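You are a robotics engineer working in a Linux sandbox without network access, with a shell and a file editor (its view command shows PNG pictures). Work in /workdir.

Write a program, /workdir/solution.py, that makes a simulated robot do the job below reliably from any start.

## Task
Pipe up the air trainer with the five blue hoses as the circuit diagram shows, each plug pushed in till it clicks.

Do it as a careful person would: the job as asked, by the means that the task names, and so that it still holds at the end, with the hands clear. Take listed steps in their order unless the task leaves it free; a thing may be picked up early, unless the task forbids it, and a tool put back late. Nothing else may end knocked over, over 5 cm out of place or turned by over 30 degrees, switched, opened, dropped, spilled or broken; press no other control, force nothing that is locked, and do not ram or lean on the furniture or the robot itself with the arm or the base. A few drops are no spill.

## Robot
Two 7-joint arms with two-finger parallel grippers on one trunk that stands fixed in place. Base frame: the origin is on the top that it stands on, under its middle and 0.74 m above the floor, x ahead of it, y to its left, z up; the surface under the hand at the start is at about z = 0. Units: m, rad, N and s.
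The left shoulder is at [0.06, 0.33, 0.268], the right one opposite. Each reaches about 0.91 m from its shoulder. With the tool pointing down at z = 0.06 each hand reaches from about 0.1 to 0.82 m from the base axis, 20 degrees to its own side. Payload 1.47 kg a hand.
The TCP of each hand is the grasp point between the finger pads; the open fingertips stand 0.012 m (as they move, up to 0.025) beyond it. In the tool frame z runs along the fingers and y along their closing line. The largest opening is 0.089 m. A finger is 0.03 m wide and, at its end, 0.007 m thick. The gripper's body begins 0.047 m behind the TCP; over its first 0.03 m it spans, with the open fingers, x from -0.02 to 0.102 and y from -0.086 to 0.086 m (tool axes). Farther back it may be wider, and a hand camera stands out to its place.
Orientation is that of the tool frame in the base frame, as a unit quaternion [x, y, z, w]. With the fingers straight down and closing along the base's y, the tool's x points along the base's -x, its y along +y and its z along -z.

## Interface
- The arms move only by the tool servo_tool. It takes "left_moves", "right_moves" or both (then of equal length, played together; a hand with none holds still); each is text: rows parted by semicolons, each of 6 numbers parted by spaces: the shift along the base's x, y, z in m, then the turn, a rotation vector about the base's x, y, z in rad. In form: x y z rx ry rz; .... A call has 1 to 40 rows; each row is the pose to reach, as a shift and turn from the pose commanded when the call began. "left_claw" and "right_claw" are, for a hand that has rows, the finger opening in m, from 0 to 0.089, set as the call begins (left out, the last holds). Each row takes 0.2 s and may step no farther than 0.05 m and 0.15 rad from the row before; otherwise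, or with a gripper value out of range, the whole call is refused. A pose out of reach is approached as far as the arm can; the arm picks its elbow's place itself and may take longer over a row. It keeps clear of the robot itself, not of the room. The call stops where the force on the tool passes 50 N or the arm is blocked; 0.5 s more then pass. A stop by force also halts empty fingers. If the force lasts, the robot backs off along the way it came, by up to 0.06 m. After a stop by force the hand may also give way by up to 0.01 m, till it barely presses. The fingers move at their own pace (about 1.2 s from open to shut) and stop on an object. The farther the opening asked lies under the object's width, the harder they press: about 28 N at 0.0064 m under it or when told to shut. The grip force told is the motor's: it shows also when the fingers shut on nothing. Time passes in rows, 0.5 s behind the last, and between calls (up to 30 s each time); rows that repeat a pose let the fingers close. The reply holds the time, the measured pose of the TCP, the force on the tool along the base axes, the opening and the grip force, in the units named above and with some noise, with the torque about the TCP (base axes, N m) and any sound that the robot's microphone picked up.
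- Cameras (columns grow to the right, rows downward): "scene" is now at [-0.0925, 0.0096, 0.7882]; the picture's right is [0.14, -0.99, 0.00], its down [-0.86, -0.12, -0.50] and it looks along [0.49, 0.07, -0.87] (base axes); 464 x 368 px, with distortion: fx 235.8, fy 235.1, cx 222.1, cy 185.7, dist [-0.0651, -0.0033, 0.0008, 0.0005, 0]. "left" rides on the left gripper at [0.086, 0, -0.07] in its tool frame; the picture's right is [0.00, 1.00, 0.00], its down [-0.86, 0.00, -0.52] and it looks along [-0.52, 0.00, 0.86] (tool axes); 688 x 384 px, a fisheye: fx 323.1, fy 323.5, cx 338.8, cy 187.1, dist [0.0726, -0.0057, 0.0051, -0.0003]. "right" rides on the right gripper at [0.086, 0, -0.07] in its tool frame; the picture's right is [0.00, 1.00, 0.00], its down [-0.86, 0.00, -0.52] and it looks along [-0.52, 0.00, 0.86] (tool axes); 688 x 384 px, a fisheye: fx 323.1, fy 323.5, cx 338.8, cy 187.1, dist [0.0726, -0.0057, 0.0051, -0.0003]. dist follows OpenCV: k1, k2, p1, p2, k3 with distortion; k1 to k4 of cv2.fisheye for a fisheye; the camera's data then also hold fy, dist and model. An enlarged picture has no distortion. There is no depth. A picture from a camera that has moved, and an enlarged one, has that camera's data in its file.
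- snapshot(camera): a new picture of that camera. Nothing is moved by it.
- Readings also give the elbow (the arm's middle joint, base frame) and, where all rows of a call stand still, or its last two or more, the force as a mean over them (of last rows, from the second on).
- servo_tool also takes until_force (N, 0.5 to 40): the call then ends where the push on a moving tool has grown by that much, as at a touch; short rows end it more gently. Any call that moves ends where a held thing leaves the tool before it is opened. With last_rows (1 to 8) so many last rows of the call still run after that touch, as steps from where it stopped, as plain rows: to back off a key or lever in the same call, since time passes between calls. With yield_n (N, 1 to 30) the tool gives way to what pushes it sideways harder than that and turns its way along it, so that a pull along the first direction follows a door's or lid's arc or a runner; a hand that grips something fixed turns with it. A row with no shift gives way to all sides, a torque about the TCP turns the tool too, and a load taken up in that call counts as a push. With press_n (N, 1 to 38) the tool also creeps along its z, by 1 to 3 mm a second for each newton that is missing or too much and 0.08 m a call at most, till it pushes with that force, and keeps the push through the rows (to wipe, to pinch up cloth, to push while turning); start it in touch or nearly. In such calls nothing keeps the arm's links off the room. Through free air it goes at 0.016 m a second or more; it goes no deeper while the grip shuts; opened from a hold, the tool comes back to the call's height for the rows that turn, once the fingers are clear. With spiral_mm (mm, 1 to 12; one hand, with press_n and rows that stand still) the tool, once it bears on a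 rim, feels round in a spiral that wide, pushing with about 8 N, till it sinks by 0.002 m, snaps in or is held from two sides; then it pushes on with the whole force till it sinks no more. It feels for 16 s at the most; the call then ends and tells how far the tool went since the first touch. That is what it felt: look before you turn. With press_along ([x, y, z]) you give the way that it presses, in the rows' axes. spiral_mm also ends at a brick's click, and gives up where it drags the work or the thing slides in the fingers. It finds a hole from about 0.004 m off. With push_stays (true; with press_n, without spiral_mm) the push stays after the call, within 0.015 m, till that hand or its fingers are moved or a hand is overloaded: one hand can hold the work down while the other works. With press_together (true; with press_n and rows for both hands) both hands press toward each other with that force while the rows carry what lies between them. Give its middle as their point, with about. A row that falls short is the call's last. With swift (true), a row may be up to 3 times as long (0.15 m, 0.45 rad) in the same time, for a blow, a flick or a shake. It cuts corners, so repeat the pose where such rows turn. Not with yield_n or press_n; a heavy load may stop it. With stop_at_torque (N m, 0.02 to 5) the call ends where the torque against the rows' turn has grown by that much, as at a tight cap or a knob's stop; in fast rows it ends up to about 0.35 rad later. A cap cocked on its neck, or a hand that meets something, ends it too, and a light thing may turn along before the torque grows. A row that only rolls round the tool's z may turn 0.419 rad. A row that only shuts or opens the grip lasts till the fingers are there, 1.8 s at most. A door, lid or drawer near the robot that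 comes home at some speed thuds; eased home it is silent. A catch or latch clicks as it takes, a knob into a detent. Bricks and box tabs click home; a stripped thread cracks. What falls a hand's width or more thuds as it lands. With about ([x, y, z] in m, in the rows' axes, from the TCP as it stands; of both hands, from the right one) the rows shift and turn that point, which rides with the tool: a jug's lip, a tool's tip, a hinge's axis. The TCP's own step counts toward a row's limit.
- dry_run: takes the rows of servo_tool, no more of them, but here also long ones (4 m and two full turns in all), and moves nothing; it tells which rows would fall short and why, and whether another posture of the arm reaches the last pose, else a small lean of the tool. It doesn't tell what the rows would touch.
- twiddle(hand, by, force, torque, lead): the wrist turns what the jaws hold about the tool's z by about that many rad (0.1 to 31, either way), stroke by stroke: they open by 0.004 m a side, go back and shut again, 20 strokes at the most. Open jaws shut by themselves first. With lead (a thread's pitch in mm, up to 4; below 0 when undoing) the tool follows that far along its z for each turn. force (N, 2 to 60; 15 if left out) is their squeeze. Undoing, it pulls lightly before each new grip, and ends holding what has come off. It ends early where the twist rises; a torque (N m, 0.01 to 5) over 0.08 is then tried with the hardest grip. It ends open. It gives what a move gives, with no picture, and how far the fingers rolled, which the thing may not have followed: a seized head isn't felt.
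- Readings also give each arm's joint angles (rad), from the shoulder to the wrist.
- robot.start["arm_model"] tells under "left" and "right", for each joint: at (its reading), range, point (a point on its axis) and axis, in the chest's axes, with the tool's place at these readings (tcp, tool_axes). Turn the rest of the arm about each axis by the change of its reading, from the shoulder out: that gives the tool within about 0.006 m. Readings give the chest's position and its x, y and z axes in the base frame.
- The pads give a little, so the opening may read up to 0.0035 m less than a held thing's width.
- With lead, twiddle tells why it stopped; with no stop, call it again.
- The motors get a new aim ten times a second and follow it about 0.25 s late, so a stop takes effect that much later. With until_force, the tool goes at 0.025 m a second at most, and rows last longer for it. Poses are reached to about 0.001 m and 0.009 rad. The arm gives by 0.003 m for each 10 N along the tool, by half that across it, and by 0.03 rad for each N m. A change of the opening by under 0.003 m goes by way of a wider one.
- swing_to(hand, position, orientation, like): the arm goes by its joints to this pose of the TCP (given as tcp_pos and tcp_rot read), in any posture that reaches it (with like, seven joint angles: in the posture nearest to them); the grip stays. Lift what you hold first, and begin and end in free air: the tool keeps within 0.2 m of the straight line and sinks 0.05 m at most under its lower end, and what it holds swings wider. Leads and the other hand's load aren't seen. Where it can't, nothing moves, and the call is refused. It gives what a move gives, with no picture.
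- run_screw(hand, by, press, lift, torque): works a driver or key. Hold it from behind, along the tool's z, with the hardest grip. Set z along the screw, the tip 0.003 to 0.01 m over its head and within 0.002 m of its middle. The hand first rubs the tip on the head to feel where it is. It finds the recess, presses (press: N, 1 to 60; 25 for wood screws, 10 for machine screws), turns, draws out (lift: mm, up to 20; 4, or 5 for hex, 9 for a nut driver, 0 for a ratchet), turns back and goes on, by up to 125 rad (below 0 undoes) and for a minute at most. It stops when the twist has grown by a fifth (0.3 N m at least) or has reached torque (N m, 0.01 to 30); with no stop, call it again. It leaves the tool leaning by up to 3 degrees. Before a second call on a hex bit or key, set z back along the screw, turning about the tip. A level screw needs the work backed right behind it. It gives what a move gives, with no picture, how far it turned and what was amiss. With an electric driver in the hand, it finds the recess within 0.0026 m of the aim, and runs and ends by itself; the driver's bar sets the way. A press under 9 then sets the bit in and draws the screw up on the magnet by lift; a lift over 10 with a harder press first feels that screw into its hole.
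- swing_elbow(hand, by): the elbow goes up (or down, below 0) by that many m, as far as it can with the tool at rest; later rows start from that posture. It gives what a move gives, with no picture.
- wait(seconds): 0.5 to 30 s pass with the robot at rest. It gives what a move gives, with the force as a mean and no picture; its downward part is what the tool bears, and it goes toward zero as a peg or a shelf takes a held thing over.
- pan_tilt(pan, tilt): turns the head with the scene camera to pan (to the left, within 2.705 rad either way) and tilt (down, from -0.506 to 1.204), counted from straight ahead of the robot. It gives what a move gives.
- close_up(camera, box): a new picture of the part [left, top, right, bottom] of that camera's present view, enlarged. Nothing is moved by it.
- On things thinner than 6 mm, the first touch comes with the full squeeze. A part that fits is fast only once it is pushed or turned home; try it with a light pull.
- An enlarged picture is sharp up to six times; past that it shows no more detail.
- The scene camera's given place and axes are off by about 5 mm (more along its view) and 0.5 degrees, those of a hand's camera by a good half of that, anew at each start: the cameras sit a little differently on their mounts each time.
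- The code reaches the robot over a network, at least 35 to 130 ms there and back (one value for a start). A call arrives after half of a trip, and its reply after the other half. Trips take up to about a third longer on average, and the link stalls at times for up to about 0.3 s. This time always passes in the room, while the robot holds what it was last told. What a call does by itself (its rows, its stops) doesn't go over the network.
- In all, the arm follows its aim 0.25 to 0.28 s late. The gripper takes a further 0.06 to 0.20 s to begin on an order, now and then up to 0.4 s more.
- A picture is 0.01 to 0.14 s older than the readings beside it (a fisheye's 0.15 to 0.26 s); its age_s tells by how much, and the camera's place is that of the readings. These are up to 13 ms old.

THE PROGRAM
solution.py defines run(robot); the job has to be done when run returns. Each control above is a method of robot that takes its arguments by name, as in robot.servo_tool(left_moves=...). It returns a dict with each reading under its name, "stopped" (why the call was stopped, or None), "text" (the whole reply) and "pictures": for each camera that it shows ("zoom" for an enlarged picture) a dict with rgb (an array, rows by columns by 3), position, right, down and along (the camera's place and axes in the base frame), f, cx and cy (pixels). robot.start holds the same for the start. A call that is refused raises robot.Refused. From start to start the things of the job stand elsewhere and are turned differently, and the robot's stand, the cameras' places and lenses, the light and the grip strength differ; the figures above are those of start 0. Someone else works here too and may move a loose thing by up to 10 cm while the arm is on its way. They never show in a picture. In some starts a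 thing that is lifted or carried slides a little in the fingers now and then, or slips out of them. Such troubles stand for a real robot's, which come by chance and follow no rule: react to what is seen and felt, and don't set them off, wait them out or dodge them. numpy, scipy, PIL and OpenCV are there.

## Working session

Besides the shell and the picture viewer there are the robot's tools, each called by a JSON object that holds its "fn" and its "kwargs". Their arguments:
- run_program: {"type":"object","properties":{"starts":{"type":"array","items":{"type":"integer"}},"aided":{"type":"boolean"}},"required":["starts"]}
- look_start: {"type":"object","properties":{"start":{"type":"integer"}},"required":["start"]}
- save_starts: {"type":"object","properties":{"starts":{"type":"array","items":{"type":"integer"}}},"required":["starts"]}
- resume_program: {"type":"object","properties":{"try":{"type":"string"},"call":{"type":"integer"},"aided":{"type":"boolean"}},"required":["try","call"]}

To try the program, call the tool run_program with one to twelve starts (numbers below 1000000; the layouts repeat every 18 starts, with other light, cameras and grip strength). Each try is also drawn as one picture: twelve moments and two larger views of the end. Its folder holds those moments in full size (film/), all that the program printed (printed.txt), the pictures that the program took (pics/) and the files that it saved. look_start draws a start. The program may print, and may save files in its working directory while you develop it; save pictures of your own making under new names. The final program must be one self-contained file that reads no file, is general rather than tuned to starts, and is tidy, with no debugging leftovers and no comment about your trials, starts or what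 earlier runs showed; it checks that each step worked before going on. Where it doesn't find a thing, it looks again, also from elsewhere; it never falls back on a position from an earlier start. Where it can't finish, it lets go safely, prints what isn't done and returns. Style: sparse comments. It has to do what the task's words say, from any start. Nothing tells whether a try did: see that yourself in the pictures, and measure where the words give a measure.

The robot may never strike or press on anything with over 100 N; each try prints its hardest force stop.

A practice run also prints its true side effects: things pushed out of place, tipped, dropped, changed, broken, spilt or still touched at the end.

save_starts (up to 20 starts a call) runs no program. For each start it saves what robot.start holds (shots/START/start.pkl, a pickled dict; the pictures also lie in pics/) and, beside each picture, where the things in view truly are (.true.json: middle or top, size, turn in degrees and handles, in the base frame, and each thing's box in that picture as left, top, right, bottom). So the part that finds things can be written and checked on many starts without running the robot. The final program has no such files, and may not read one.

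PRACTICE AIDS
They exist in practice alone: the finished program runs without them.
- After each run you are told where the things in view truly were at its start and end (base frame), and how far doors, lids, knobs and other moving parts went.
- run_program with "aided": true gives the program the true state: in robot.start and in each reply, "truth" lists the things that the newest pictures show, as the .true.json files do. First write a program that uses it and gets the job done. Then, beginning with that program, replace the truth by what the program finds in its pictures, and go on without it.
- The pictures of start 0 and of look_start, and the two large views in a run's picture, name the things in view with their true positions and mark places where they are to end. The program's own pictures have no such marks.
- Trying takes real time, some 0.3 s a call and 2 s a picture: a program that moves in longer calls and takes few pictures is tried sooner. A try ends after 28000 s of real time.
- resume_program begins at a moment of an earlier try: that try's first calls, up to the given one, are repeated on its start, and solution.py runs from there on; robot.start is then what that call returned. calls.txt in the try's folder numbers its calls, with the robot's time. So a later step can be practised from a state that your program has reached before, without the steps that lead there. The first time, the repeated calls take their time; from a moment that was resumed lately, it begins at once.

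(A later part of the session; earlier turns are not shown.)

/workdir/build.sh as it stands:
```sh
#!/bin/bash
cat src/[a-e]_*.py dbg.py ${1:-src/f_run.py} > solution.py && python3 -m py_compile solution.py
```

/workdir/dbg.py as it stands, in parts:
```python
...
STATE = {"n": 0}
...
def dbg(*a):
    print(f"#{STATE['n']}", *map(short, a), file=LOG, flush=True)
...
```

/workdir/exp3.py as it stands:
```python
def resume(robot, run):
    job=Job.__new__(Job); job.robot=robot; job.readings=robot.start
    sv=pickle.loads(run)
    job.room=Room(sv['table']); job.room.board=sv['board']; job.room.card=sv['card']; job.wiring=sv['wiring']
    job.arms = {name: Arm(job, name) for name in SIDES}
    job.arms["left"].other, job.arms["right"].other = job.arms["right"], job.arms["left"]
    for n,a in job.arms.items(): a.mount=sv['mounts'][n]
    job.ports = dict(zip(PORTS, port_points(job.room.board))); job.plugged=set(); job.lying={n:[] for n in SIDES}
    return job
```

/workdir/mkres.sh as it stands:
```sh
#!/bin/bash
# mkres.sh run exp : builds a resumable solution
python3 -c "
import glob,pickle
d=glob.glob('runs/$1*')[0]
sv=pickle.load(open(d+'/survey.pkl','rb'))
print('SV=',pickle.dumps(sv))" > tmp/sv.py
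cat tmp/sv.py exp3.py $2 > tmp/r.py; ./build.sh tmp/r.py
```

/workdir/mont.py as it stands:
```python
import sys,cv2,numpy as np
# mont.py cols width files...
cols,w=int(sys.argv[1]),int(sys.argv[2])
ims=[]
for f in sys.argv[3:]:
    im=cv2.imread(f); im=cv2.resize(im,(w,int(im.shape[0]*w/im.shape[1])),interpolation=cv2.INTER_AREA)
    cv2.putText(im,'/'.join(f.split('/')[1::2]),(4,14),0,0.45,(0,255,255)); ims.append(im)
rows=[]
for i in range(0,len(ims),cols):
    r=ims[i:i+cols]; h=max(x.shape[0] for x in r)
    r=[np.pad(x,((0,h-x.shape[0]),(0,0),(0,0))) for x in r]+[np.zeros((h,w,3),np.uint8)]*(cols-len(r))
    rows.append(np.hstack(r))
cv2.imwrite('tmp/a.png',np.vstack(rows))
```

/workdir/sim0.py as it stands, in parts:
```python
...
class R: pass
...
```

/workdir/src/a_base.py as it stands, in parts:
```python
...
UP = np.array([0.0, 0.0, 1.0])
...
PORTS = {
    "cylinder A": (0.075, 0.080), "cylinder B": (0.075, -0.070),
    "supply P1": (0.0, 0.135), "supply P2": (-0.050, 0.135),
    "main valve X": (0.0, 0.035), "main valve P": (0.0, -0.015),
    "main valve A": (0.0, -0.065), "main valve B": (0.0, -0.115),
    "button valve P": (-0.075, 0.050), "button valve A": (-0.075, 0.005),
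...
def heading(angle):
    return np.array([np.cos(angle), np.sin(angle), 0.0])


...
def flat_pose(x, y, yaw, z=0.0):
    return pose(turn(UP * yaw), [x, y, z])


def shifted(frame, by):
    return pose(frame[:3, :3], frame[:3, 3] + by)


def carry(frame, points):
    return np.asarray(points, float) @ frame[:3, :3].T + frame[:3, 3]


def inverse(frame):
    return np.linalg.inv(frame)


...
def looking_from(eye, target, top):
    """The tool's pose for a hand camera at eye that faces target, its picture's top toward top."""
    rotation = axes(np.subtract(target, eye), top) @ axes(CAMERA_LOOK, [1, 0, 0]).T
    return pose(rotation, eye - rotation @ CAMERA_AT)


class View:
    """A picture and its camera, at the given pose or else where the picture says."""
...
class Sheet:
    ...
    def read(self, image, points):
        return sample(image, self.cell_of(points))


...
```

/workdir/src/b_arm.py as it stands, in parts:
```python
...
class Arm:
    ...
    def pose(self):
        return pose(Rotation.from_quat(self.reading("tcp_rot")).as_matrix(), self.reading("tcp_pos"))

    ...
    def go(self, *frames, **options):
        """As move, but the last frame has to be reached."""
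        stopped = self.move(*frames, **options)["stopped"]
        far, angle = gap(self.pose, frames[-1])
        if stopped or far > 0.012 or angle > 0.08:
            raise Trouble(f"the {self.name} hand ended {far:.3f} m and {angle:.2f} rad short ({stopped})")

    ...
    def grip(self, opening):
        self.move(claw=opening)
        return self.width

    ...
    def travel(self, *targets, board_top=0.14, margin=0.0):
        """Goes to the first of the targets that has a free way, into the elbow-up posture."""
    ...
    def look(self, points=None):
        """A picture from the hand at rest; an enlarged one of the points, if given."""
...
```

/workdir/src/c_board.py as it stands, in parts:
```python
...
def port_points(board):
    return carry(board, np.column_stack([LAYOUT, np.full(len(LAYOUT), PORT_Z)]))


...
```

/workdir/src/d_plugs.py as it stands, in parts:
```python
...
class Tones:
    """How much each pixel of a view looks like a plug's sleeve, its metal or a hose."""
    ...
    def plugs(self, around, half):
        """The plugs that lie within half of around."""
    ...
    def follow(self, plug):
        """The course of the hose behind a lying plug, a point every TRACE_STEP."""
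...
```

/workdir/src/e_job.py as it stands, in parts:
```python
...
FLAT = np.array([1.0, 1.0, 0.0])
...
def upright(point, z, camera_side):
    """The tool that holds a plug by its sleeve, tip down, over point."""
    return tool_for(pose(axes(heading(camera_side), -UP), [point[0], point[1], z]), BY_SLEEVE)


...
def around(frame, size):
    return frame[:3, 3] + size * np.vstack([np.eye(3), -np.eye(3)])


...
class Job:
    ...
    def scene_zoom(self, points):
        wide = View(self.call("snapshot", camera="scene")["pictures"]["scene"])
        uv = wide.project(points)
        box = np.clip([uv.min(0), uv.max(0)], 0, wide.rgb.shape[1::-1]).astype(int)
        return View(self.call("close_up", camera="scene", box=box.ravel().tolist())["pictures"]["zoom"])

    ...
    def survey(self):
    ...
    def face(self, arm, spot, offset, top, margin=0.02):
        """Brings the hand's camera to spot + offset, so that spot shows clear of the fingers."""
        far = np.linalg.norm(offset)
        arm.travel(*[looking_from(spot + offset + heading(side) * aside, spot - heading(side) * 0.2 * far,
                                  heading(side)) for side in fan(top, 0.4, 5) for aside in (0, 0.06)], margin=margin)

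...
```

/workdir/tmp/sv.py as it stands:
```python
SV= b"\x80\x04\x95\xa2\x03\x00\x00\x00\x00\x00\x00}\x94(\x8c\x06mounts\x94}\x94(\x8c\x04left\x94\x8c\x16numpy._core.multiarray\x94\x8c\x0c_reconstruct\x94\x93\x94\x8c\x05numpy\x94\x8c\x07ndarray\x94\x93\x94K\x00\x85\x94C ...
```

```bash
cd /workdir; cat > lg.sh <<'E'
#!/bin/bash
# lg.sh run : compact log
grep -vE "held hover|pushed|picked|taken|force on the tool changed|survey" runs/$1/log.txt | sed -E 's/\(\(?\[/[/g; s/(0\.[0-9]{3})[0-9]/\1/g; s/\)\)?//g; s/true rel. fit:/T/' | cut -c1-${2:-150}
E
chmod +x lg.sh; for s in 0 7 17; do echo == $s; ./lg.sh 019_start$s | uniq -f1 | head -24; done; echo == 12;  ./lg.sh 019_start12 | tail -22
```

```text
== 0
#33 scan left 279 [0.308 0.538], 171, 69, 0, [0.213 0.639], 176, 69, 0, [0.314 0.574], 170, 69, 1, [0.211 0.603], 176, 69, 0
#37 scan right 391 [0.419 -0.478], -153, 69, 0, [0.404 -0.446], -154, 69, 1, [0.252 -0.387], 159, 69, 0, [0.239 -0.421], 160, 69, 0, [0.6 -0.177], 68,
#41 pick right [0.419 -0.478] [0.422 -0.478], -154.9033, False
#45 landing button valve P 1.4 0.076
#52 held before [2.948 0. -0.571] -0.108 1.5304 T [0.013 0.516 0.242], 61, 60.515
#69 insert button valve P True [0.000 0.000 0.009] [-0.4 1.2 0.9]
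#75 loose end 1 0.145 1.5875
#75 TROUBLE no hose lies within reach
#83 loose end 1 0.145 1.5923
#83 TROUBLE no hose lies within reach
#91 loose end 1 0.145 1.592
#91 TROUBLE no hose lies within reach
#99 loose end 1 0.145 1.5882
#99 TROUBLE no hose lies within reach
#99 GIVE UP too many tries failed
== 7
#33 scan left 304 [0.179 0.425], -166, 82, 0, [0.168 0.455], -167, 69, 0, [0.129 0.518], 145, 70, 0, [0.151 0.546], 142, 70, 0
#37 scan right 388 [0.081 -0.459], 176, 70, 0, [0.084 -0.423], 176, 70, 0, [0.489 -0.300], 86, 69, 0, [0.081 -0.583], 173, 70, 0, [0.453 -0.297], 84, 
#41 pick right [0.081 -0.583] [0.081 -0.583], 172.1398, False
#46 landing supply P2 0.5 0.08
#53 held before [0.923 0. -0.073] -0.318 1.7573 T [-0.183 0.065 -0.360], 61, 60.474
#68 insert supply P2 True [0.000 0.000 0.008] [0.6 0.9 1.1]
#80 TROUBLE the left hand has no free way to [0.04 0.01 0.27]
#102 loose end 1 0.201 -0.846
#102 pinch left [0.276 0.237 0.024] [0. 0. -1.] 1.7 0.122
#107 TROUBLE the left fingers missed the hose
#121 TROUBLE the left hand has no free way to [0.04 0.01 0.27]
#121 GIVE UP too many tries failed
== 17
#33 scan left 245 [0.154 0.524], -158, 69, 0, [0.231 0.548], -164, 69, 1, [0.168 0.491], -157, 70, 0, [0.240 0.513], -165, 69, 1
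#37 scan right 442 [0.455 -0.304], 91, 69, 0, [0.267 -0.545], -161, 69, 0, [0.491 -0.304], 89, 69, 0, [0.277 -0.579], -161, 69, 0, [0.131 -0.447], -16
#41 pick right [0.267 -0.545] [0.265 -0.544], -162.792, False
#45 landing supply P2 0.8 0.08
#45 landing supply P2 0.7 0.078
#45 landing supply P2 0.6 0.060
#45 landing button valve P 2.5 0.042
#45 landing supply P2 0.5 0.029
#45 landing button valve P 2.6 0.026
#45 landing button valve P 2.7 0.013
#45 landing button valve P -2.5 0.042
#45 landing button valve P -2.6 0.026
#45 landing button valve P -2.7 0.013
#45 TROUBLE there is no room for the hose's loose end
#46 lane [0.35 -0.313 0.] 300. 0.073
#58 scan left 259 [0.231 0.548], -165, 69, 1, [0.154 0.523], -158, 69, 0, [0.168 0.490], -157, 70, 0, [0.241 0.513], -165, 69, 1
#62 scan right 434 [0.491 -0.304], 89, 69, 0, [0.455 -0.305], 90, 69, 0, [0.494 -0.557], -61, 69, 0, [0.131 -0.447], -165, 70, 0, [0.124 -0.411], -165
#66 pick right [0.494 -0.557] [0.494 -0.557], -59.7497, False
#70 landing supply P2 0.8 0.08
#70 landing supply P2 0.7 0.078
#70 landing supply P2 0.6 0.060
#70 landing button valve P 2.5 0.042
#70 landing supply P2 0.5 0.029
#70 landing button valve P 2.6 0.026
== 12
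#243 refused swing_to it found no way there; nothing moved
#254 insert supply P1 True [-0.000 -0.001 0.008] [-6.6 1.7 9.6]
#260 loose end 1 0.213 -0.214
#264 pick left [0.493 0.268] [0.493 0.267], 38.0898, False
#275 held before [1.1737 0. -0.213] 0.821 1.7042 T [-0.109 0.145 0.789], 60, 59.3644
#290     servo_tool 539.8 None (heard: snap
#291 insert main valve P True [-0.000 0.000 0.007] [-0.3 -0.6 1.3]
#300 scan right 0 (
#304 scan left 317 [0.368 0.495], 165, 69, 0, [0.269 0.418], 156, 69, 0, [0.359 0.460], 165, 69, 0, [0.283 0.451], 156, 69, 0
#308 pick left [0.283 0.451] [0.284 0.451], 155.9042, False
#312 landing main valve A -1.5 0.08
#319 held before [0.178 -0. -0.731] -0. 1.6344 T [-0.187 -0.331 0.090], 60, 60.146
#337 insert main valve A True [-0.000 -0.000 0.009] [-0.7 0.3 0.8]
#343 loose end 1 0.140 -1.2913
#343 TROUBLE no hose lies within reach
#351 loose end 1 0.140 -1.2979
#351 TROUBLE no hose lies within reach
#359 loose end 1 0.14 -1.299
#359 TROUBLE no hose lies within reach
#367 loose end 1 0.140 -1.2916
#367 TROUBLE no hose lies within reach
#367 GIVE UP too many tries failed
```

```bash
cd /workdir && ./lg.sh 019_start1 130 | grep -v "held before" | head -48; echo; grep -h "held before" runs/019*/log.txt | sed -E 's/true rel. fit:/T/; s/([0-9]\.[0-9])[0-9]+/\1/g' | cut -d' ' -f4- | paste - - | column -t -s$'\t'; grep -h "insert" runs/019*/log.txt | awk '{print $(NF-6)}' | sort | uniq -c; grep -h "pushed" runs/019*/log.txt | awk '{print $NF}' | tr -d ']' | sort -n | tr '\n' ' '
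```

```text
#33 scan left 303 [0.322 0.462], -177, 69, 0, [0.323 0.426], -178, 69, 0, [0.254 0.556], 165, 52, 1, [0.245 0.521], 165, 82, 0
#37 scan right 392 [0.224 -0.524], -43, 10, 1, [0.502 -0.248], 95, 69, 0, [0.226 -0.482], 149, 69, 0, [0.466 -0.252], 96, 69, 0, [
#41 pick right [0.224 -0.524] (
#41 TROUBLE the plug is no longer where it was seen
#49 scan left 305 [0.322 0.461], -177, 69, 0, [0.323 0.425], -178, 69, 0, [0.245 0.520], 165, 82, 0, [0.254 0.555], 165, 52, 1
#53 scan right 400 [0.224 -0.525], -44, 10, 1, [0.501 -0.249], 96, 69, 0, [0.466 -0.253], 96, 69, 0, [0.147 -0.497], 163, 82, 0, [
#53 pinch right [0.504 -0.423 0.024] [0. 0. -1.] 0. 0.191
#60 lane [0.44 -0.379 0.] 150. 0.09
#71 scan right 359 [0.224 -0.524], -43, 10, 1, [0.467 -0.338], -36, 28, 0, [0.409 -0.431], -30, 26, 0, [0.147 -0.497], 164, 82, 0,
#75 pick right [0.467 -0.338] [0.468 -0.339], -35.1585, False
#79 landing supply P2 0.5 0.08
#104 insert supply P2 True [0.000 0.000 0.006] [0.2 -0.2 0.2]
#110 loose end 1 0.261 0.306
#114 pick left [0.434 0.300] (
#114 TROUBLE the plug is no longer where it was seen
#122 loose end 1 0.261 0.305
#122 pinch left [0.399 0.264 0.024] [0. 0. -1.] 1. 0.055
#128 landing supply P2 0.5 0.08
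#139 loose end 1 0.269 -0.013
#143 pick left [0.453 0.284] [0.453 0.284], 27.3053, False
#168 insert button valve P True [0.001 0. 0.007] [-1.7 -6.8 8.9]
#177 scan left 303 [0.322 0.461], -177, 69, 0, [0.323 0.425], -178, 69, 0, [0.245 0.520], 165, 82, 0, [0.254 0.555], 165, 52, 1
#181 scan right 255 [0.224 -0.525], -43, 10, 1, [0.226 -0.483], 149, 69, 0, [0.147 -0.497], 164, 70, 0, [0.136 -0.531], 164, 55, 0
#181 pinch right [0.367 -0.586 0.024] [0. 0. -1.] 0.05 0.186
#188 lane [0.41 -0.319 0.] 300. 0.09
#199 scan right 258 [0.344 -0.351], 144, 69, 0, [0.466 -0.293], 114, 69, 0, [0.149 -0.495], 161, 69, 0, [0.138 -0.531], 165, 69, 0
#203 pick right [0.344 -0.351] [0.344 -0.352], 145.3234, False
#207     servo_tool 386.8 stopped in row 10 (right hand: the held thing left the tool; the comm (heard: thud
#207 TROUBLE the right hand ended 0.180 m and 0.02 rad short (stopped in row 10 (right hand: the held thing left the tool; the com
#215 scan left 304 [0.321 0.461], -177, 69, 0, [0.323 0.425], -178, 69, 0, [0.244 0.520], 165, 82, 0, [0.253 0.555], 165, 52, 0
#219 scan right 263 [0.467 -0.292], 104, 69, 0, [0.347 -0.337], 135, 69, 0, [0.149 -0.495], 161, 69, 0, [0.139 -0.531], 166, 69, 0
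#223 pick right [0.467 -0.292] [0.466 -0.291], 105.4366, False
#227 landing main valve X 1.2 0.077
#250 insert main valve X True [0.000 -0.000 0.008] [-0.1 0.8 1.]
#256 loose end 1 0.260 -0.312
#260 pick left [0.378 0.259] (
#260 TROUBLE the plug is no longer where it was seen
#268 loose end 1 0.260 -0.321
#268 pinch left [0.345 0.222 0.024] [0. 0. -1.] 1. 0.055
#274 landing main valve X 1.2 0.077
#285 loose end 1 0.273 0.329
#289 pick left [0.337 0.296] [0.337 0.297], 87.8017, False
#316 insert button valve A True [-0.000 0.000 0.009] [0. 0.4 0.9]
#325 scan left 305 [0.321 0.461], -179, 69, 0, [0.323 0.424], -177, 69, 0, [0.244 0.52], 165, 82, 0, [0.253 0.555], 165, 52, 1
#329 scan right 130 [0.148 -0.495], 161, 69, 0, [0.138 -0.531], 165, 69, 0
#329 pinch right [0.296 -0.570 0.024] [0. 0. -1.] 0.25 0.216
#336 lane [0.38 -0.319 0.] 330. 0.09
#347 scan right 147 [0.390 -0.299], 145, 69, 0, [0.379 -0.403], 166, 69, 0

     29 True
0.0058 0.0069 0.0072 0.0073 0.0076 0.0078 0.0078 0.008 0.008 0.008 0.008 0.008 0.0082 0.0082 0.0084 0.0085 0.0088 0.0089 0.0092 0.0092 0.0092 0.0094 0.0094 0.0096 0.01 0.0185 0.0196 0.0202 0.0226 bash: column: command not found
```

```bash
cd /workdir && cat > pic.py <<'E'
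import sys,glob,os
# pic.py run call : the picture file taken at that call
def pic(run,call):
    n=[l.split() for l in open(f'runs/{run}/calls.txt') if l.strip()]
    k=[int(l[0]) for l in n if l[-1] in('snapshot','close_up')]
    fs=sorted(f for f in glob.glob(f'runs/{run}/pics/*.png') if not os.path.basename(f).startswith('000'))
    return fs[max(i for i,c in enumerate(k) if c<=call)]
if __name__=='__main__':
    a=sys.argv[1:]
    print(' '.join(pic(x.split(':')[0],int(c)) for x in a for c in x.split(':')[1].split(',')))
E
python3 mont.py 3 460 $(python3 pic.py 019_start0:75 019_start12:343 019_start7:102 019_start1:114,260 019_start0:66); grep -B3 TROUBLE runs/019_start5/log.txt | cut -c1-150
```

```text
#243 scan left 307 (([0.3349 0.5265], 178, 69, 0), ([0.3354 0.5626], 179, 69, 1), ([0.3178 0.4804], -177, 69, 0), ([0.3202 0.4444], -177, 69, 0))
#247 scan right 134 (([0.3061 -0.5078], -150, 69, 1), ([0.3103 -0.5291], -124, 72, 0))
#251 pick right [0.3103 -0.5291] ()
#251 TROUBLE the plug is no longer where it was seen
#259 scan left 309 (([0.334 0.527], 179, 69, 0), ([0.3351 0.5635], 179, 69, 1), ([0.3173 0.4812], -177, 69, 0), ([0.3199 0.4449], -177, 69, 0))
#263 scan right 138 (([0.3055 -0.5074], -149, 69, 1), ([0.3096 -0.5286], -124, 72, 0))
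#267 pick right [0.3055 -0.5074] ()
#267 TROUBLE the plug is no longer where it was seen
```

View /workdir/tmp/a.png

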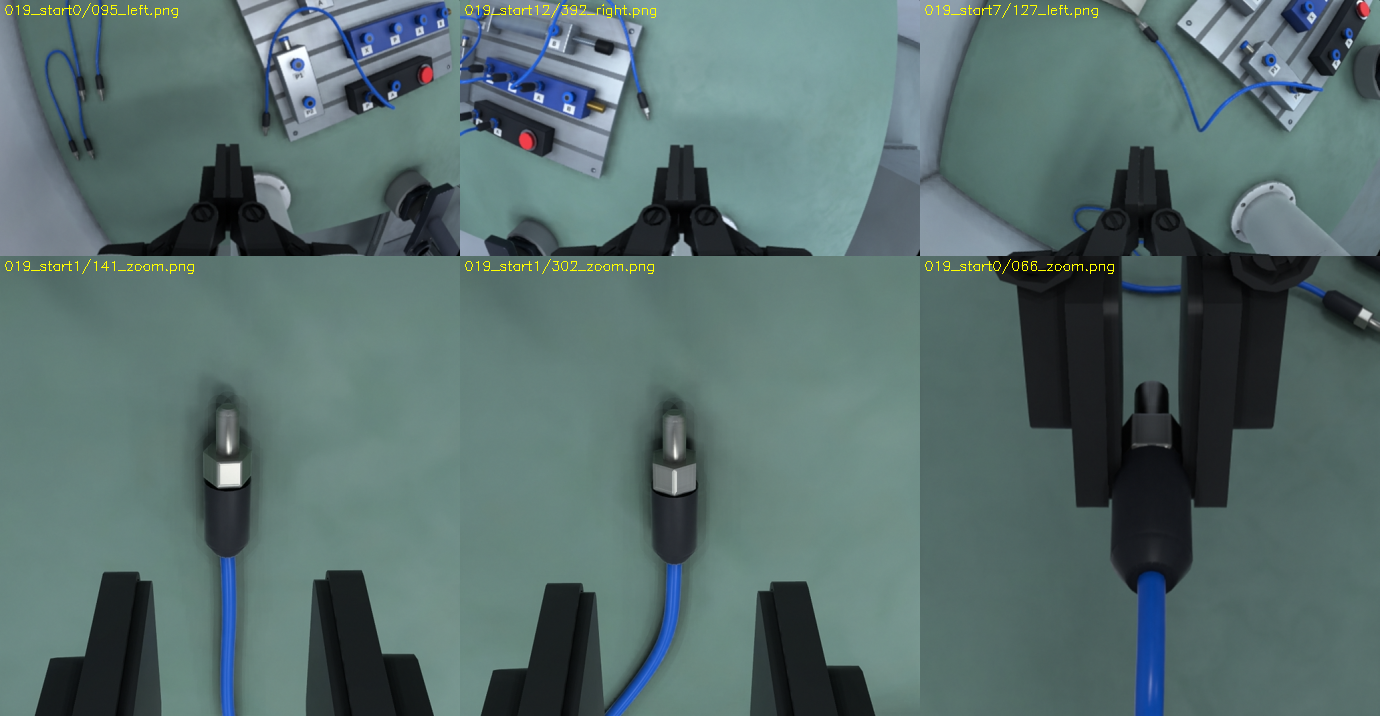

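```bash
cd /workdir && cat > t5.py <<'E'
exec(open('sim0.py').read())
from PIL import Image
from pic import pic
def load(path):
    path=path[:-4]; d=json.load(open(path+'.json')); d['rgb']=np.asarray(Image.open(path+'.png').convert('RGB')); return d
if __name__=='__main__':
  tiles=[]
  for run,call,xy in (('019_start1',114,(0.434,0.300)),('019_start1',260,(0.378,0.259)),('019_start5',251,(0.31,-0.529)),('019_start5',267,(0.3055,-0.507))):
    v=View(load(pic(run,call))); t=Tones(v)
    print(run,call,[(p[:2,3].round(4),len(t.follow(p))) for p in t.plugs(np.array(xy),(0.05,0.05))])
    m=np.dstack([t.maps['hose'],t.maps['metal'],t.maps['sleeve']])*255
    tiles.append(cv2.resize(np.vstack([v.rgb[...,::-1],m.astype(np.uint8)]),None,fx=.45,fy=.45,interpolation=cv2.INTER_AREA))
  cv2.imwrite('tmp/a.png',np.hstack(tiles))
E
python3 t5.py; sed -n 60,75p runs/019_start0/calls.txt | tr '\n' ';'
cat > exp2.py <<'E'
def run(robot):
    job=resume(robot,SV); L,R=job.arms['left'],job.arms['right']
    spot=np.array([0.27,0.26,0.08])
    R.travel(looking_from(np.array([0.2,-0.05,0.3]),spot-UP*0.05,UP), looking_from(np.array([0.3,-0.05,0.3]),spot-UP*0.05,UP))
    def see(): R.look(around(pose(np.eye(3),spot+UP*0.03),0.17)); job.scene_zoom(around(pose(np.eye(3),spot),0.17))
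    see(); L.grip(0.024); L.go(shifted(L.pose, UP * 0.1), until_force=8); see()
    L.go(shifted(L.pose, UP * 0.06), claw=0.0); see()
E
./mkres.sh 019_start0 exp2.py
```

```text
019_start1 114 [(array([0.4324, 0.2989]), 15)]
019_start1 260 []
019_start5 251 [(array([ 0.3066, -0.5032]), 12)]
019_start5 267 [(array([ 0.3077, -0.5042]), 14)]
60 112.2 s swing_to;61 115.3 s servo_tool;62 119.2 s servo_tool;63 120.6 s servo_tool;64 121.9 s servo_tool;65 123.2 s servo_tool;66 124.3 s wait;67 124.4 s close_up;68 127.0 s servo_tool;69 128.7 s servo_tool;70 129.9 s servo_tool;71 134.6 s servo_tool;72 135.6 s servo_tool;73 137.5 s swing_to;74 138.6 s wait;75 138.7 s snapshot;
```

View /workdir/tmp/a.png

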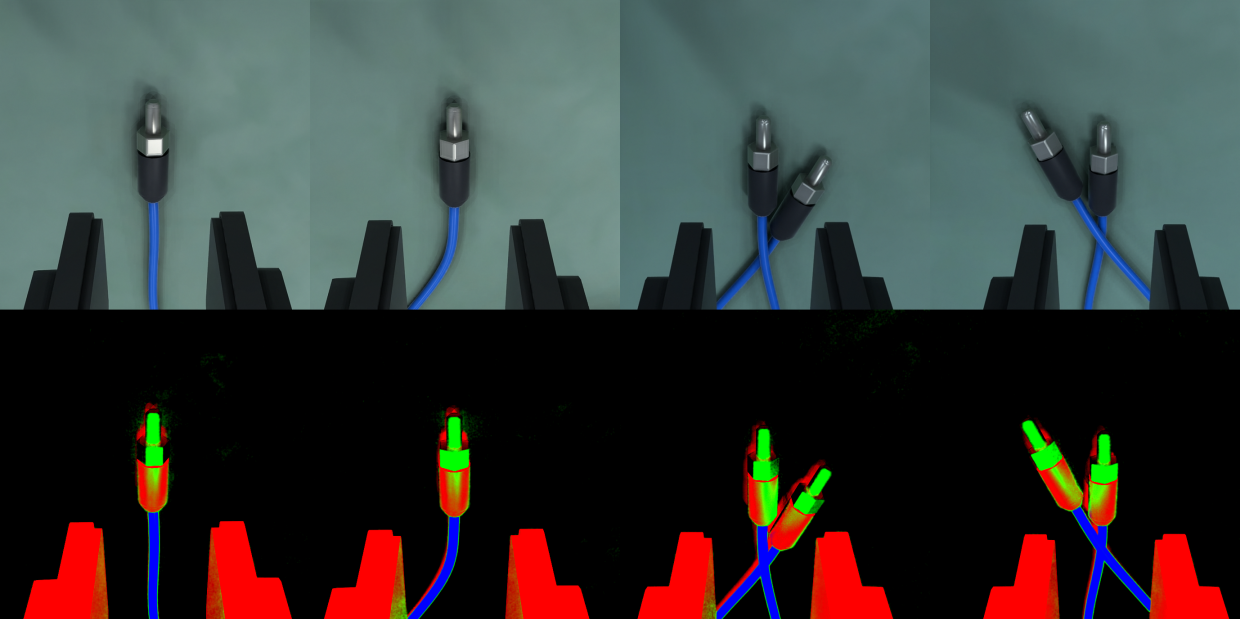

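{"fn": "resume_program", "kwargs": {"try": "019_start0", "call": 69}}

```text
start 0: the program crashed; ended at 133 s after 2 calls; force stops 0; side effects: ac hose a is still touched; ac hose is still touched; picture: runs/020_start0/film.png
truly, at the start (base frame, m): air hose middle [0.314, 0.615, 0.003]; hose plug middle [0.211, 0.602, 0.006], turned 87.0 degrees; hose plug middle [0.213, 0.638, 0.006], turned -93.0 degrees; air hose middle [0.413, 0.539, 0.003]; hose plug middle [0.309, 0.538, 0.006], turned 81.0 degrees; hose plug middle [0.314, 0.573, 0.006], turned -99.0 degrees; air hose middle [0.345, -0.418, 0.003]; hose plug middle [0.238, -0.42, 0.006], turned 68.0 degrees; hose plug middle [0.252, -0.387, 0.006], turned -112.0 degrees; air hose middle [0.504, -0.419, 0.003]; hose plug middle [0.419, -0.479, 0.006], turned 115.0 degrees; hose plug middle [0.404, -0.446, 0.006], turned -67.0 degrees; air hose middle [0.582, -0.277, 0.003]; hose plug middle [0.602, -0.175, 0.006], turned -21.0 degrees; hose plug middle [0.635, -0.188, 0.006], turned 159.0 degrees; air trainer middle [0.329, 0.129, 0.029], turned -76.0 degrees
truly, at the end (base frame, m): air hose middle [0.314, 0.615, 0.003]; hose plug middle [0.211, 0.602, 0.006], turned 87.0 degrees; hose plug middle [0.213, 0.638, 0.006], turned -93.0 degrees; air hose middle [0.413, 0.539, 0.003]; hose plug middle [0.309, 0.538, 0.006], turned 81.0 degrees; hose plug middle [0.314, 0.573, 0.006], turned -99.0 degrees; air hose middle [0.345, -0.416, 0.003]; hose plug middle [0.238, -0.42, 0.006], turned -111.0 degrees; hose plug middle [0.252, -0.387, 0.006], turned -112.0 degrees; air hose middle [0.302, 0.258, 0.047]; hose plug middle [0.244, 0.159, 0.066], turned 80.0 degrees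; hose plug middle [0.311, 0.42, 0.006], turned -178.0 degrees; air hose middle [0.582, -0.277, 0.003]; hose plug middle [0.602, -0.175, 0.006], turned -21.0 degrees; air trainer middle [0.329, 0.129, 0.029], turned -76.0 degrees; red air button middle [0.265, 0.052, 0.052], slid to -0.0 (shut 0.0, open 0.003)
truly, parts that move: red air button slides from 0 (shut) to 3 (open) mm: -0 at the start, -0 to -0 on the way, -0 at the end
Traceback (most recent call last):
  File "solution.py", line 1326, in run
    see(); L.grip(0.024); L.go(shifted(L.pose, UP * 0.1), until_force=8); see()
    ~~~^^
  File "solution.py", line 1325, in see
    def see(): R.look(around(pose(np.eye(3),spot+UP*0.03),0.17)); job.scene_zoom(around(pose(np.eye(3),spot),0.17))
               ~~~~~~^^^^^^^^^^^^^^^^^^^^^^^^^^^^^^^^^^^^^^^^^^^
  File "solution.py", line 486, in look
    box = self.view(self.job.robot.start["pictures"][self.name]).box_round(points)
                    ~~~~~~~~~~~~~~~~~~~~~~~~~~~~~~~~^^^^^^^^^^^
KeyError: 'right'
```

```bash
cd /workdir && cat > mkres.sh <<'E'
#!/bin/bash
# mkres.sh run exp : builds a resumable solution
python3 -c "
import glob,pickle,json
d=glob.glob('runs/$1*')[0]
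sv=pickle.load(open(d+'/survey.pkl','rb'))
sv['cams']={c:json.load(open(d+f'/pics/000_{c}.json')) for c in ('left','right')}
print('SV=',pickle.dumps(sv))" > tmp/sv.py
cat tmp/sv.py exp3.py $2 > tmp/r.py; ./build.sh tmp/r.py
E
cat > exp3.py <<'E'
def resume(robot, run, plugged=(), anchor=None):
    sv=pickle.loads(run)
    robot.start["pictures"]={c:dict(d,rgb=np.zeros((384,688,3),np.uint8)) for c,d in sv['cams'].items()}
    robot.start["pictures"]["scene"]=robot.start["pictures"]["left"]
    global find_table
    keep=find_table; find_table=lambda view: sv['table']
    job=Job(robot); find_table=keep
    job.room.board=sv['board']; job.room.card=sv['card']; job.wiring=sv['wiring']
    for n,a in job.arms.items(): a.mount=sv['mounts'][n]
    job.ports = dict(zip(PORTS, port_points(job.room.board))); job.plugged=set(plugged); job.anchor=anchor
    return job
E
./mkres.sh 019_start0 exp2.py
```

```text
(no output)
```

{"fn": "resume_program", "kwargs": {"try": "019_start0", "call": 69}}

```text
start 0: the program ran to its end; ended at 143 s after 16 calls; force stops 0; side effects: none; picture: runs/021_start0/film.png
truly, at the start (base frame, m): air hose middle [0.314, 0.615, 0.003]; hose plug middle [0.211, 0.602, 0.006], turned 87.0 degrees; hose plug middle [0.213, 0.638, 0.006], turned -93.0 degrees; air hose middle [0.413, 0.539, 0.003]; hose plug middle [0.309, 0.538, 0.006], turned 81.0 degrees; hose plug middle [0.314, 0.573, 0.006], turned -99.0 degrees; air hose middle [0.345, -0.418, 0.003]; hose plug middle [0.238, -0.42, 0.006], turned 68.0 degrees; hose plug middle [0.252, -0.387, 0.006], turned -112.0 degrees; air hose middle [0.504, -0.419, 0.003]; hose plug middle [0.419, -0.479, 0.006], turned 115.0 degrees; hose plug middle [0.404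, -0.446, 0.006], turned -67.0 degrees; air hose middle [0.582, -0.277, 0.003]; hose plug middle [0.602, -0.175, 0.006], turned -21.0 degrees; hose plug middle [0.635, -0.188, 0.006], turned 159.0 degrees; air trainer middle [0.329, 0.129, 0.029], turned -76.0 degrees
truly, at the end (base frame, m): air hose middle [0.314, 0.615, 0.003]; hose plug middle [0.211, 0.602, 0.006], turned 87.0 degrees; hose plug middle [0.213, 0.638, 0.006], turned -93.0 degrees; air hose middle [0.413, 0.539, 0.003]; hose plug middle [0.309, 0.538, 0.006], turned 81.0 degrees; hose plug middle [0.314, 0.573, 0.006], turned -99.0 degrees; air hose middle [0.345, -0.416, 0.003]; hose plug middle [0.238, -0.42, 0.006], turned -111.0 degrees; hose plug middle [0.252, -0.387, 0.006], turned -112.0 degrees; air hose middle [0.302, 0.258, 0.047]; hose plug middle [0.244, 0.16, 0.066], turned 80.0 degrees; hose plug middle [0.311, 0.42, 0.006], turned -178.0 degrees; air hose middle [0.582, -0.277, 0.003]; red air button middle [0.265, 0.052, 0.052], slid to -0.0 (shut 0.0, open 0.003); air trainer middle [0.329, 0.129, 0.029], turned -76.0 degrees; circuit diagram middle [0.6, 0.107, 0.133], turned -88.0 degrees
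truly, parts that move: red air button slides from 0 (shut) to 3 (open) mm: -0 at the start, -0 to -0 on the way, -0 at the end
```

```bash
cd /workdir && python3 mont.py 3 460 $(ls runs/021_start0/pics/*zoom.png | tail -6 | awk '{a[NR]=$0} END{print a[1],a[3],a[5],a[2],a[4],a[6]}')
```

```text
(no output)
```

View /workdir/tmp/a.png

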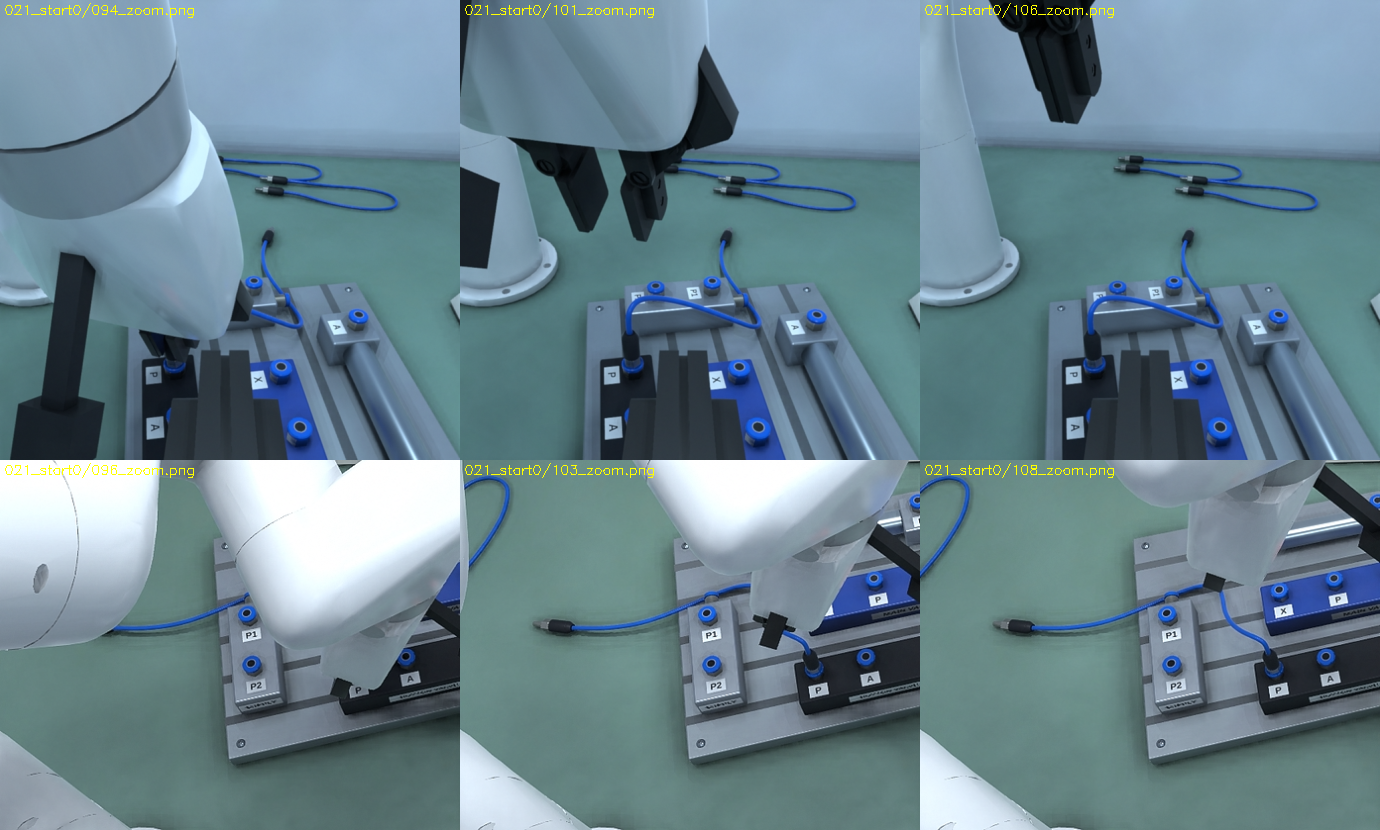

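```bash
cd /workdir && cat > exp2.py <<'E'
def run(robot):
    job=resume(robot,SV,['button valve P'],'button valve P'); L,R=job.arms['left'],job.arms['right']
    def see(w):
        job.scene_zoom(around(pose(np.eye(3),[0.27,0.3,0.03]),0.17))
        dbg(w,[t['centre'] for t in STATE['truth'] if t['name']=='hose plug'],L.pose[:3,3])
    see('start')
    anchor=job.ports['button valve P']*FLAT
    job.face(L, anchor+heading(1.4)*0.19, UP*0.3, 1.4-np.pi/2)
    see('faced')
    for i in range(3):
        job.call('wait',seconds=3); see('wait')
E
./mkres.sh 019_start0 exp2.py
```

```text
(no output)
```

{"fn": "resume_program", "kwargs": {"try": "019_start0", "call": 72, "aided": true}}

```text
start 0: the program ran to its end; ended at 150 s after 14 calls; force stops 0; side effects: none; picture: runs/022_start0/film.png
truly, at the start (base frame, m): air hose middle [0.314, 0.615, 0.003]; hose plug middle [0.211, 0.602, 0.006], turned 87.0 degrees; hose plug middle [0.213, 0.638, 0.006], turned -93.0 degrees; air hose middle [0.413, 0.539, 0.003]; hose plug middle [0.309, 0.538, 0.006], turned 81.0 degrees; hose plug middle [0.314, 0.573, 0.006], turned -99.0 degrees; air hose middle [0.345, -0.418, 0.003]; hose plug middle [0.238, -0.42, 0.006], turned 68.0 degrees; hose plug middle [0.252, -0.387, 0.006], turned -112.0 degrees; air hose middle [0.504, -0.419, 0.003]; hose plug middle [0.419, -0.479, 0.006], turned 115.0 degrees; hose plug middle [0.404, -0.446, 0.006], turned -67.0 degrees; air hose middle [0.582, -0.277, 0.003]; hose plug middle [0.602, -0.175, 0.006], turned -21.0 degrees; hose plug middle [0.635, -0.188, 0.006], turned 159.0 degrees; air trainer middle [0.329, 0.129, 0.029], turned -76.0 degrees
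truly, at the end (base frame, m): air hose middle [0.314, 0.615, 0.003]; hose plug middle [0.211, 0.602, 0.006], turned 87.0 degrees; hose plug middle [0.213, 0.638, 0.006], turned -93.0 degrees; air hose middle [0.413, 0.539, 0.003]; hose plug middle [0.309, 0.538, 0.006], turned 81.0 degrees; hose plug middle [0.314, 0.573, 0.006], turned -99.0 degrees; air hose middle [0.345, -0.416, 0.003]; hose plug middle [0.238, -0.42, 0.006], turned -111.0 degrees; hose plug middle [0.252, -0.387, 0.006], turned -112.0 degrees; air hose middle [0.302, 0.258, 0.047]; hose plug middle [0.244, 0.159, 0.066], turned 80.0 degrees; hose plug middle [0.312, 0.42, 0.006], turned -178.0 degrees; air hose middle [0.582, -0.277, 0.003]; hose plug middle [0.602, -0.175, 0.006], turned -21.0 degrees; hose plug middle [0.635, -0.188, 0.006], turned 159.0 degrees; air trainer middle [0.329, 0.129, 0.029], turned -76.0 degrees
truly, parts that move: red air button slides from 0 (shut) to 3 (open) mm: -0 at the start, -0 to -0 on the way, -0 at the end
```

```bash
cd /workdir && cat runs/022_start0/log.txt
```

```text
#2 start ((0.211, 0.602, 0.006), (0.213, 0.638, 0.006), (0.309, 0.538, 0.006), (0.314, 0.573, 0.006), (0.238, -0.42, 0.006), (0.252, -0.387, 0.006), (0.244, 0.159, 0.066), (0.312, 0.42, 0.006), (0.602, -0.175, 0.006), (0.635, -0.188, 0.006)) [0.2439 0.1584 0.2554]
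#5 faced ((0.211, 0.602, 0.006), (0.213, 0.638, 0.006), (0.309, 0.538, 0.006), (0.314, 0.573, 0.006), (0.238, -0.42, 0.006), (0.252, -0.387, 0.006), (0.244, 0.159, 0.066), (0.312, 0.42, 0.006), (0.602, -0.175, 0.006), (0.635, -0.188, 0.006)) [0.2629 0.3492 0.2176]
#8 wait ((0.211, 0.602, 0.006), (0.213, 0.638, 0.006), (0.309, 0.538, 0.006), (0.314, 0.573, 0.006), (0.238, -0.42, 0.006), (0.252, -0.387, 0.006), (0.244, 0.159, 0.066), (0.312, 0.42, 0.006), (0.602, -0.175, 0.006), (0.635, -0.188, 0.006)) [0.2633 0.3493 0.2166]
#11 wait ((0.211, 0.602, 0.006), (0.213, 0.638, 0.006), (0.309, 0.538, 0.006), (0.314, 0.573, 0.006), (0.238, -0.42, 0.006), (0.252, -0.387, 0.006), (0.244, 0.159, 0.066), (0.312, 0.42, 0.006), (0.602, -0.175, 0.006), (0.635, -0.188, 0.006)) [0.2633 0.3493 0.2166]
#14 wait ((0.211, 0.602, 0.006), (0.213, 0.638, 0.006), (0.309, 0.538, 0.006), (0.314, 0.573, 0.006), (0.238, -0.42, 0.006), (0.252, -0.387, 0.006), (0.244, 0.159, 0.066), (0.312, 0.42, 0.006), (0.602, -0.175, 0.006), (0.635, -0.188, 0.006)) [0.2633 0.3493 0.2166]
```

```bash
cd /workdir && ls runs/019_start0/film | tr '\n' ' '; python3 - <<'E'
import cv2,glob,numpy as np
fs=sorted(glob.glob('runs/019_start0/film/*.png'))[6:10]
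ims=[cv2.resize(cv2.imread(f)[100:260,40:280],None,fx=2.6,fy=2.6,interpolation=cv2.INTER_CUBIC) for f in fs]
print(cv2.imread(fs[0]).shape)
cv2.imwrite('tmp/a.png',np.vstack([np.hstack(ims[:2]),np.hstack(ims[2:])]))
E
diff <(head -72 runs/019_start0/calls.txt) <(head -72 runs/022_start0/calls.txt) | head; cat runs/019_start0/printed.txt | head
```

```text
00_0s.png 01_10s.png 02_18s.png 03_36s.png 04_55s.png 05_68s.png 06_87s.png 07_99s.png 08_119s.png 09_145s.png 10_164s.png 11_189s.png (400, 640, 3)
69,72c69,72
< 69 128.7 s servo_tool
< 70 129.9 s servo_tool
< 71 134.6 s servo_tool
< 72 135.6 s servo_tool
---
> 69 128.5 s servo_tool
> 70 129.7 s servo_tool
> 71 134.4 s servo_tool
> 72 135.4 s servo_tool
supply P2 - button valve P: no hose lies within reach
supply P2 - button valve P: no hose lies within reach
supply P2 - button valve P: no hose lies within reach
supply P2 - button valve P: no hose lies within reach
too many tries failed
```

View /workdir/tmp/a.png

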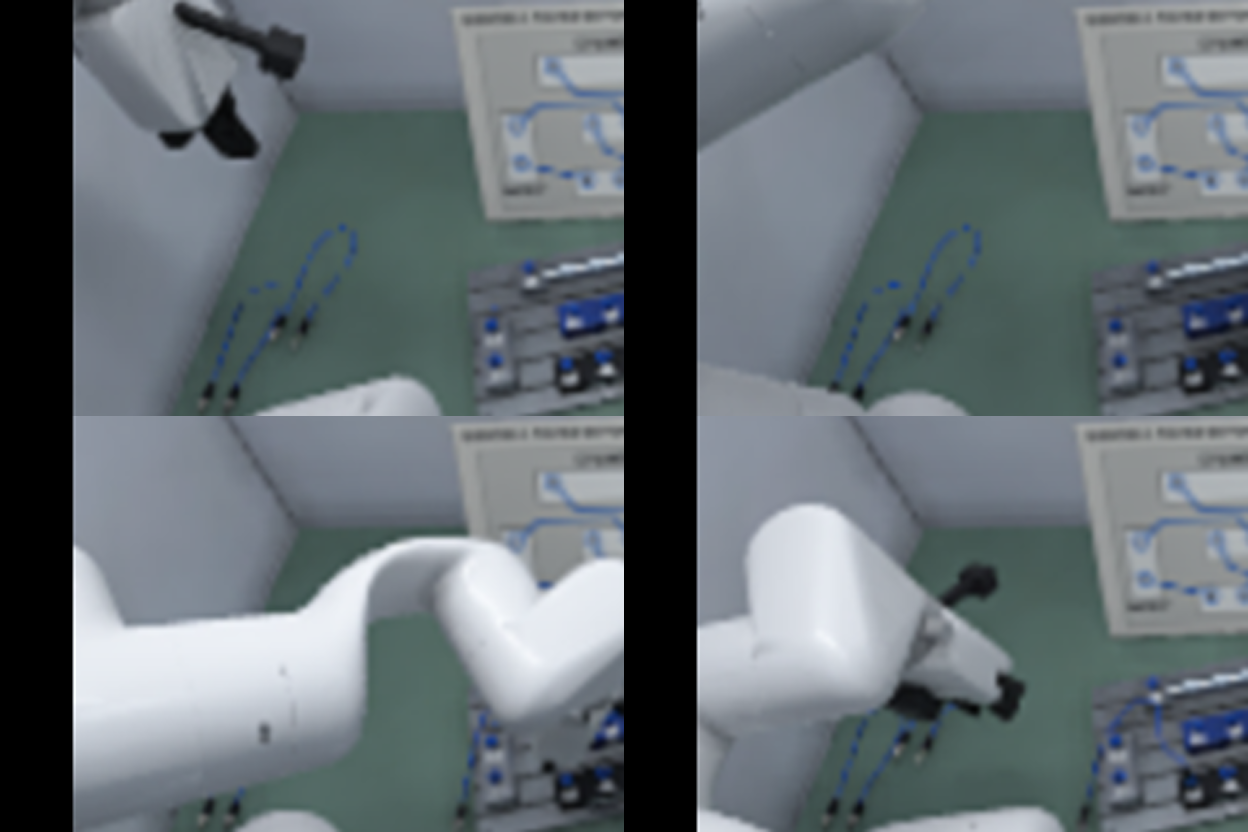

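```bash
cd /workdir && sed -n 55,62p runs/019_start0/calls.txt | tr '\n' ';'; cat > exp2.py <<'E'
def run(robot):
    job=resume(robot,SV); L,R=job.arms['left'],job.arms['right']
    port=job.ports['button valve P']; way=1.4; F=flat_pose(*port[:2],way)
    R.travel(looking_from(np.array([0.12,-0.12,0.25]),np.array([0.27,0.3,0.17]),UP), looking_from(np.array([0.42,-0.15,0.3]),np.array([0.27,0.3,0.17]),UP))
    def see(w):
        job.call('snapshot',camera='right')
        P=[(carry(inverse(F),t['centre']),t['tilt']) for t in STATE['truth'] if t['name']=='hose plug']
        dbg(w,job.readings['time_s'],[p for p in P if p[0][2]>0.008 or np.linalg.norm(p[0][:2])<0.33])
    def at(out,z): return upright(port+heading(way)*out,z,way+np.pi)
    L.travel(at(0.2,0.5),at(0.2,0.46),at(0.2,0.42))
    for i in range(6): see('top')
    L.go(at(0.2,0.42),at(0.2,0.27),rest=4)
    for i in range(3): see('low')
    for out,z in ((0.2,0.23),(0.16,0.205),(0.115,0.18),(0.07,0.15),(0,0.13),(0,0.086)):
        L.go(at(out,z),step=0.02); see((out,z))
E
./mkres.sh 019_start0 exp2.py
```

```text
55 101.0 s servo_tool;56 102.3 s servo_tool;57 103.3 s servo_tool;58 104.8 s servo_tool;59 109.8 s swing_to;60 112.2 s swing_to;61 115.3 s servo_tool;62 119.2 s servo_tool;
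```

{"fn": "resume_program", "kwargs": {"try": "019_start0", "call": 59, "aided": true}}

```text
start 0: the program ran to its end; ended at 131 s after 24 calls; force stops 0; side effects: ac hose a is still touched; picture: runs/023_start0/film.png
truly, at the start (base frame, m): air hose middle [0.314, 0.615, 0.003]; hose plug middle [0.211, 0.602, 0.006], turned 87.0 degrees; hose plug middle [0.213, 0.638, 0.006], turned -93.0 degrees; air hose middle [0.413, 0.539, 0.003]; hose plug middle [0.309, 0.538, 0.006], turned 81.0 degrees; hose plug middle [0.314, 0.573, 0.006], turned -99.0 degrees; air hose middle [0.345, -0.418, 0.003]; hose plug middle [0.238, -0.42, 0.006], turned 68.0 degrees; hose plug middle [0.252, -0.387, 0.006], turned -112.0 degrees; air hose middle [0.504, -0.419, 0.003]; hose plug middle [0.419, -0.479, 0.006], turned 115.0 degrees; hose plug middle [0.404, -0.446, 0.006], turned -67.0 degrees; air hose middle [0.582, -0.277, 0.003]; hose plug middle [0.602, -0.175, 0.006], turned -21.0 degrees; hose plug middle [0.635, -0.188, 0.006], turned 159.0 degrees; air trainer middle [0.329, 0.129, 0.029], turned -76.0 degrees
truly, at the end (base frame, m): air hose middle [0.314, 0.615, 0.003]; hose plug middle [0.211, 0.602, 0.006], turned 87.0 degrees; hose plug middle [0.213, 0.638, 0.006], turned -93.0 degrees; air hose middle [0.413, 0.539, 0.003]; hose plug middle [0.309, 0.538, 0.006], turned 81.0 degrees; hose plug middle [0.314, 0.573, 0.006], turned -99.0 degrees; air hose middle [0.345, -0.416, 0.003]; hose plug middle [0.238, -0.42, 0.006], turned -111.0 degrees; hose plug middle [0.252, -0.387, 0.006], turned -112.0 degrees; air hose middle [0.295, 0.261, 0.055]; hose plug middle [0.244, 0.159, 0.086], turned 80.0 degrees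; hose plug middle [0.293, 0.423, 0.006], turned -177.0 degrees; air hose middle [0.582, -0.277, 0.003]; hose plug middle [0.602, -0.175, 0.006], turned -21.0 degrees; red air button middle [0.265, 0.052, 0.052], slid to -0.0 (shut 0.0, open 0.003); air trainer middle [0.329, 0.129, 0.029], turned -76.0 degrees
truly, parts that move: red air button slides from 0 (shut) to 3 (open) mm: -0 at the start, -0 to -0 on the way, -0 at the end
```

```bash
cd /workdir && cat runs/023_start0/log.txt; python3 mont.py 3 460 $(ls runs/023_start0/pics/*right.png | tail -15 | awk '{a[NR]=$0} END{print a[1],a[9],a[10],a[12],a[13],a[15]}')
```

```text
#3 top 115.8 (([0.1983 -0.0002 0.5], 1), ([0.1242 0.0235 0.239], 26))
#4 top 115.8 (([0.1991 0.0009 0.499], 1), ([0.1651 -0.0313 0.223], 19))
#5 top 115.8 (([0.1993 -0. 0.499], 1), ([0.2622 -0.0531 0.22], 12))
#6 top 115.8 (([0.1993 -0. 0.499], 1), ([0.3409 -0.0385 0.242], 20))
#7 top 115.8 (([0.1993 -0. 0.499], 1), ([0.3614 0.0015 0.252], 22))
#8 top 115.8 (([0.1993 -0. 0.499], 1), ([0.3079 0.041 0.232], 13))
#10 low 119.8 (([0.1983 -0.0002 0.27], 1), ([0.3338 -0.0093 0.018], 29))
#11 low 119.8 (([0.1983 -0.0002 0.27], 1), ([0.3338 -0.0093 0.018], 29))
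#12 low 119.8 (([0.1983 -0.0002 0.27], 1), ([0.3338 -0.0093 0.018], 29))
#14 (0.2, 0.23) 121.9 (([0.1991 0.0009 0.229], 0), ([0.3301 -0.0171 0.014], 49))
#16 (0.16, 0.205) 123.7 (([0.1598 -0.0008 0.203], 1), ([0.3256 -0.0148 0.009], 68))
#18 (0.115, 0.18) 125.5 (([0.1151 -0.0004 0.18], 1), ([0.3241 -0.012 0.008], 74))
#20 (0.07, 0.15) 127.3 (([0.0665 -0.0006 0.15], 1), ([0.3144 -0.0086 0.007], 76))
#22 (0, 0.13) 129.3 (([0.0004 0.0001 0.129], 1), ([0.2698 -0.0031 0.007], 78))
#24 (0, 0.086) 131.2 (([-0.0006 -0. 0.085], 1), ([0.2679 -0.0034 0.006], 87))
```

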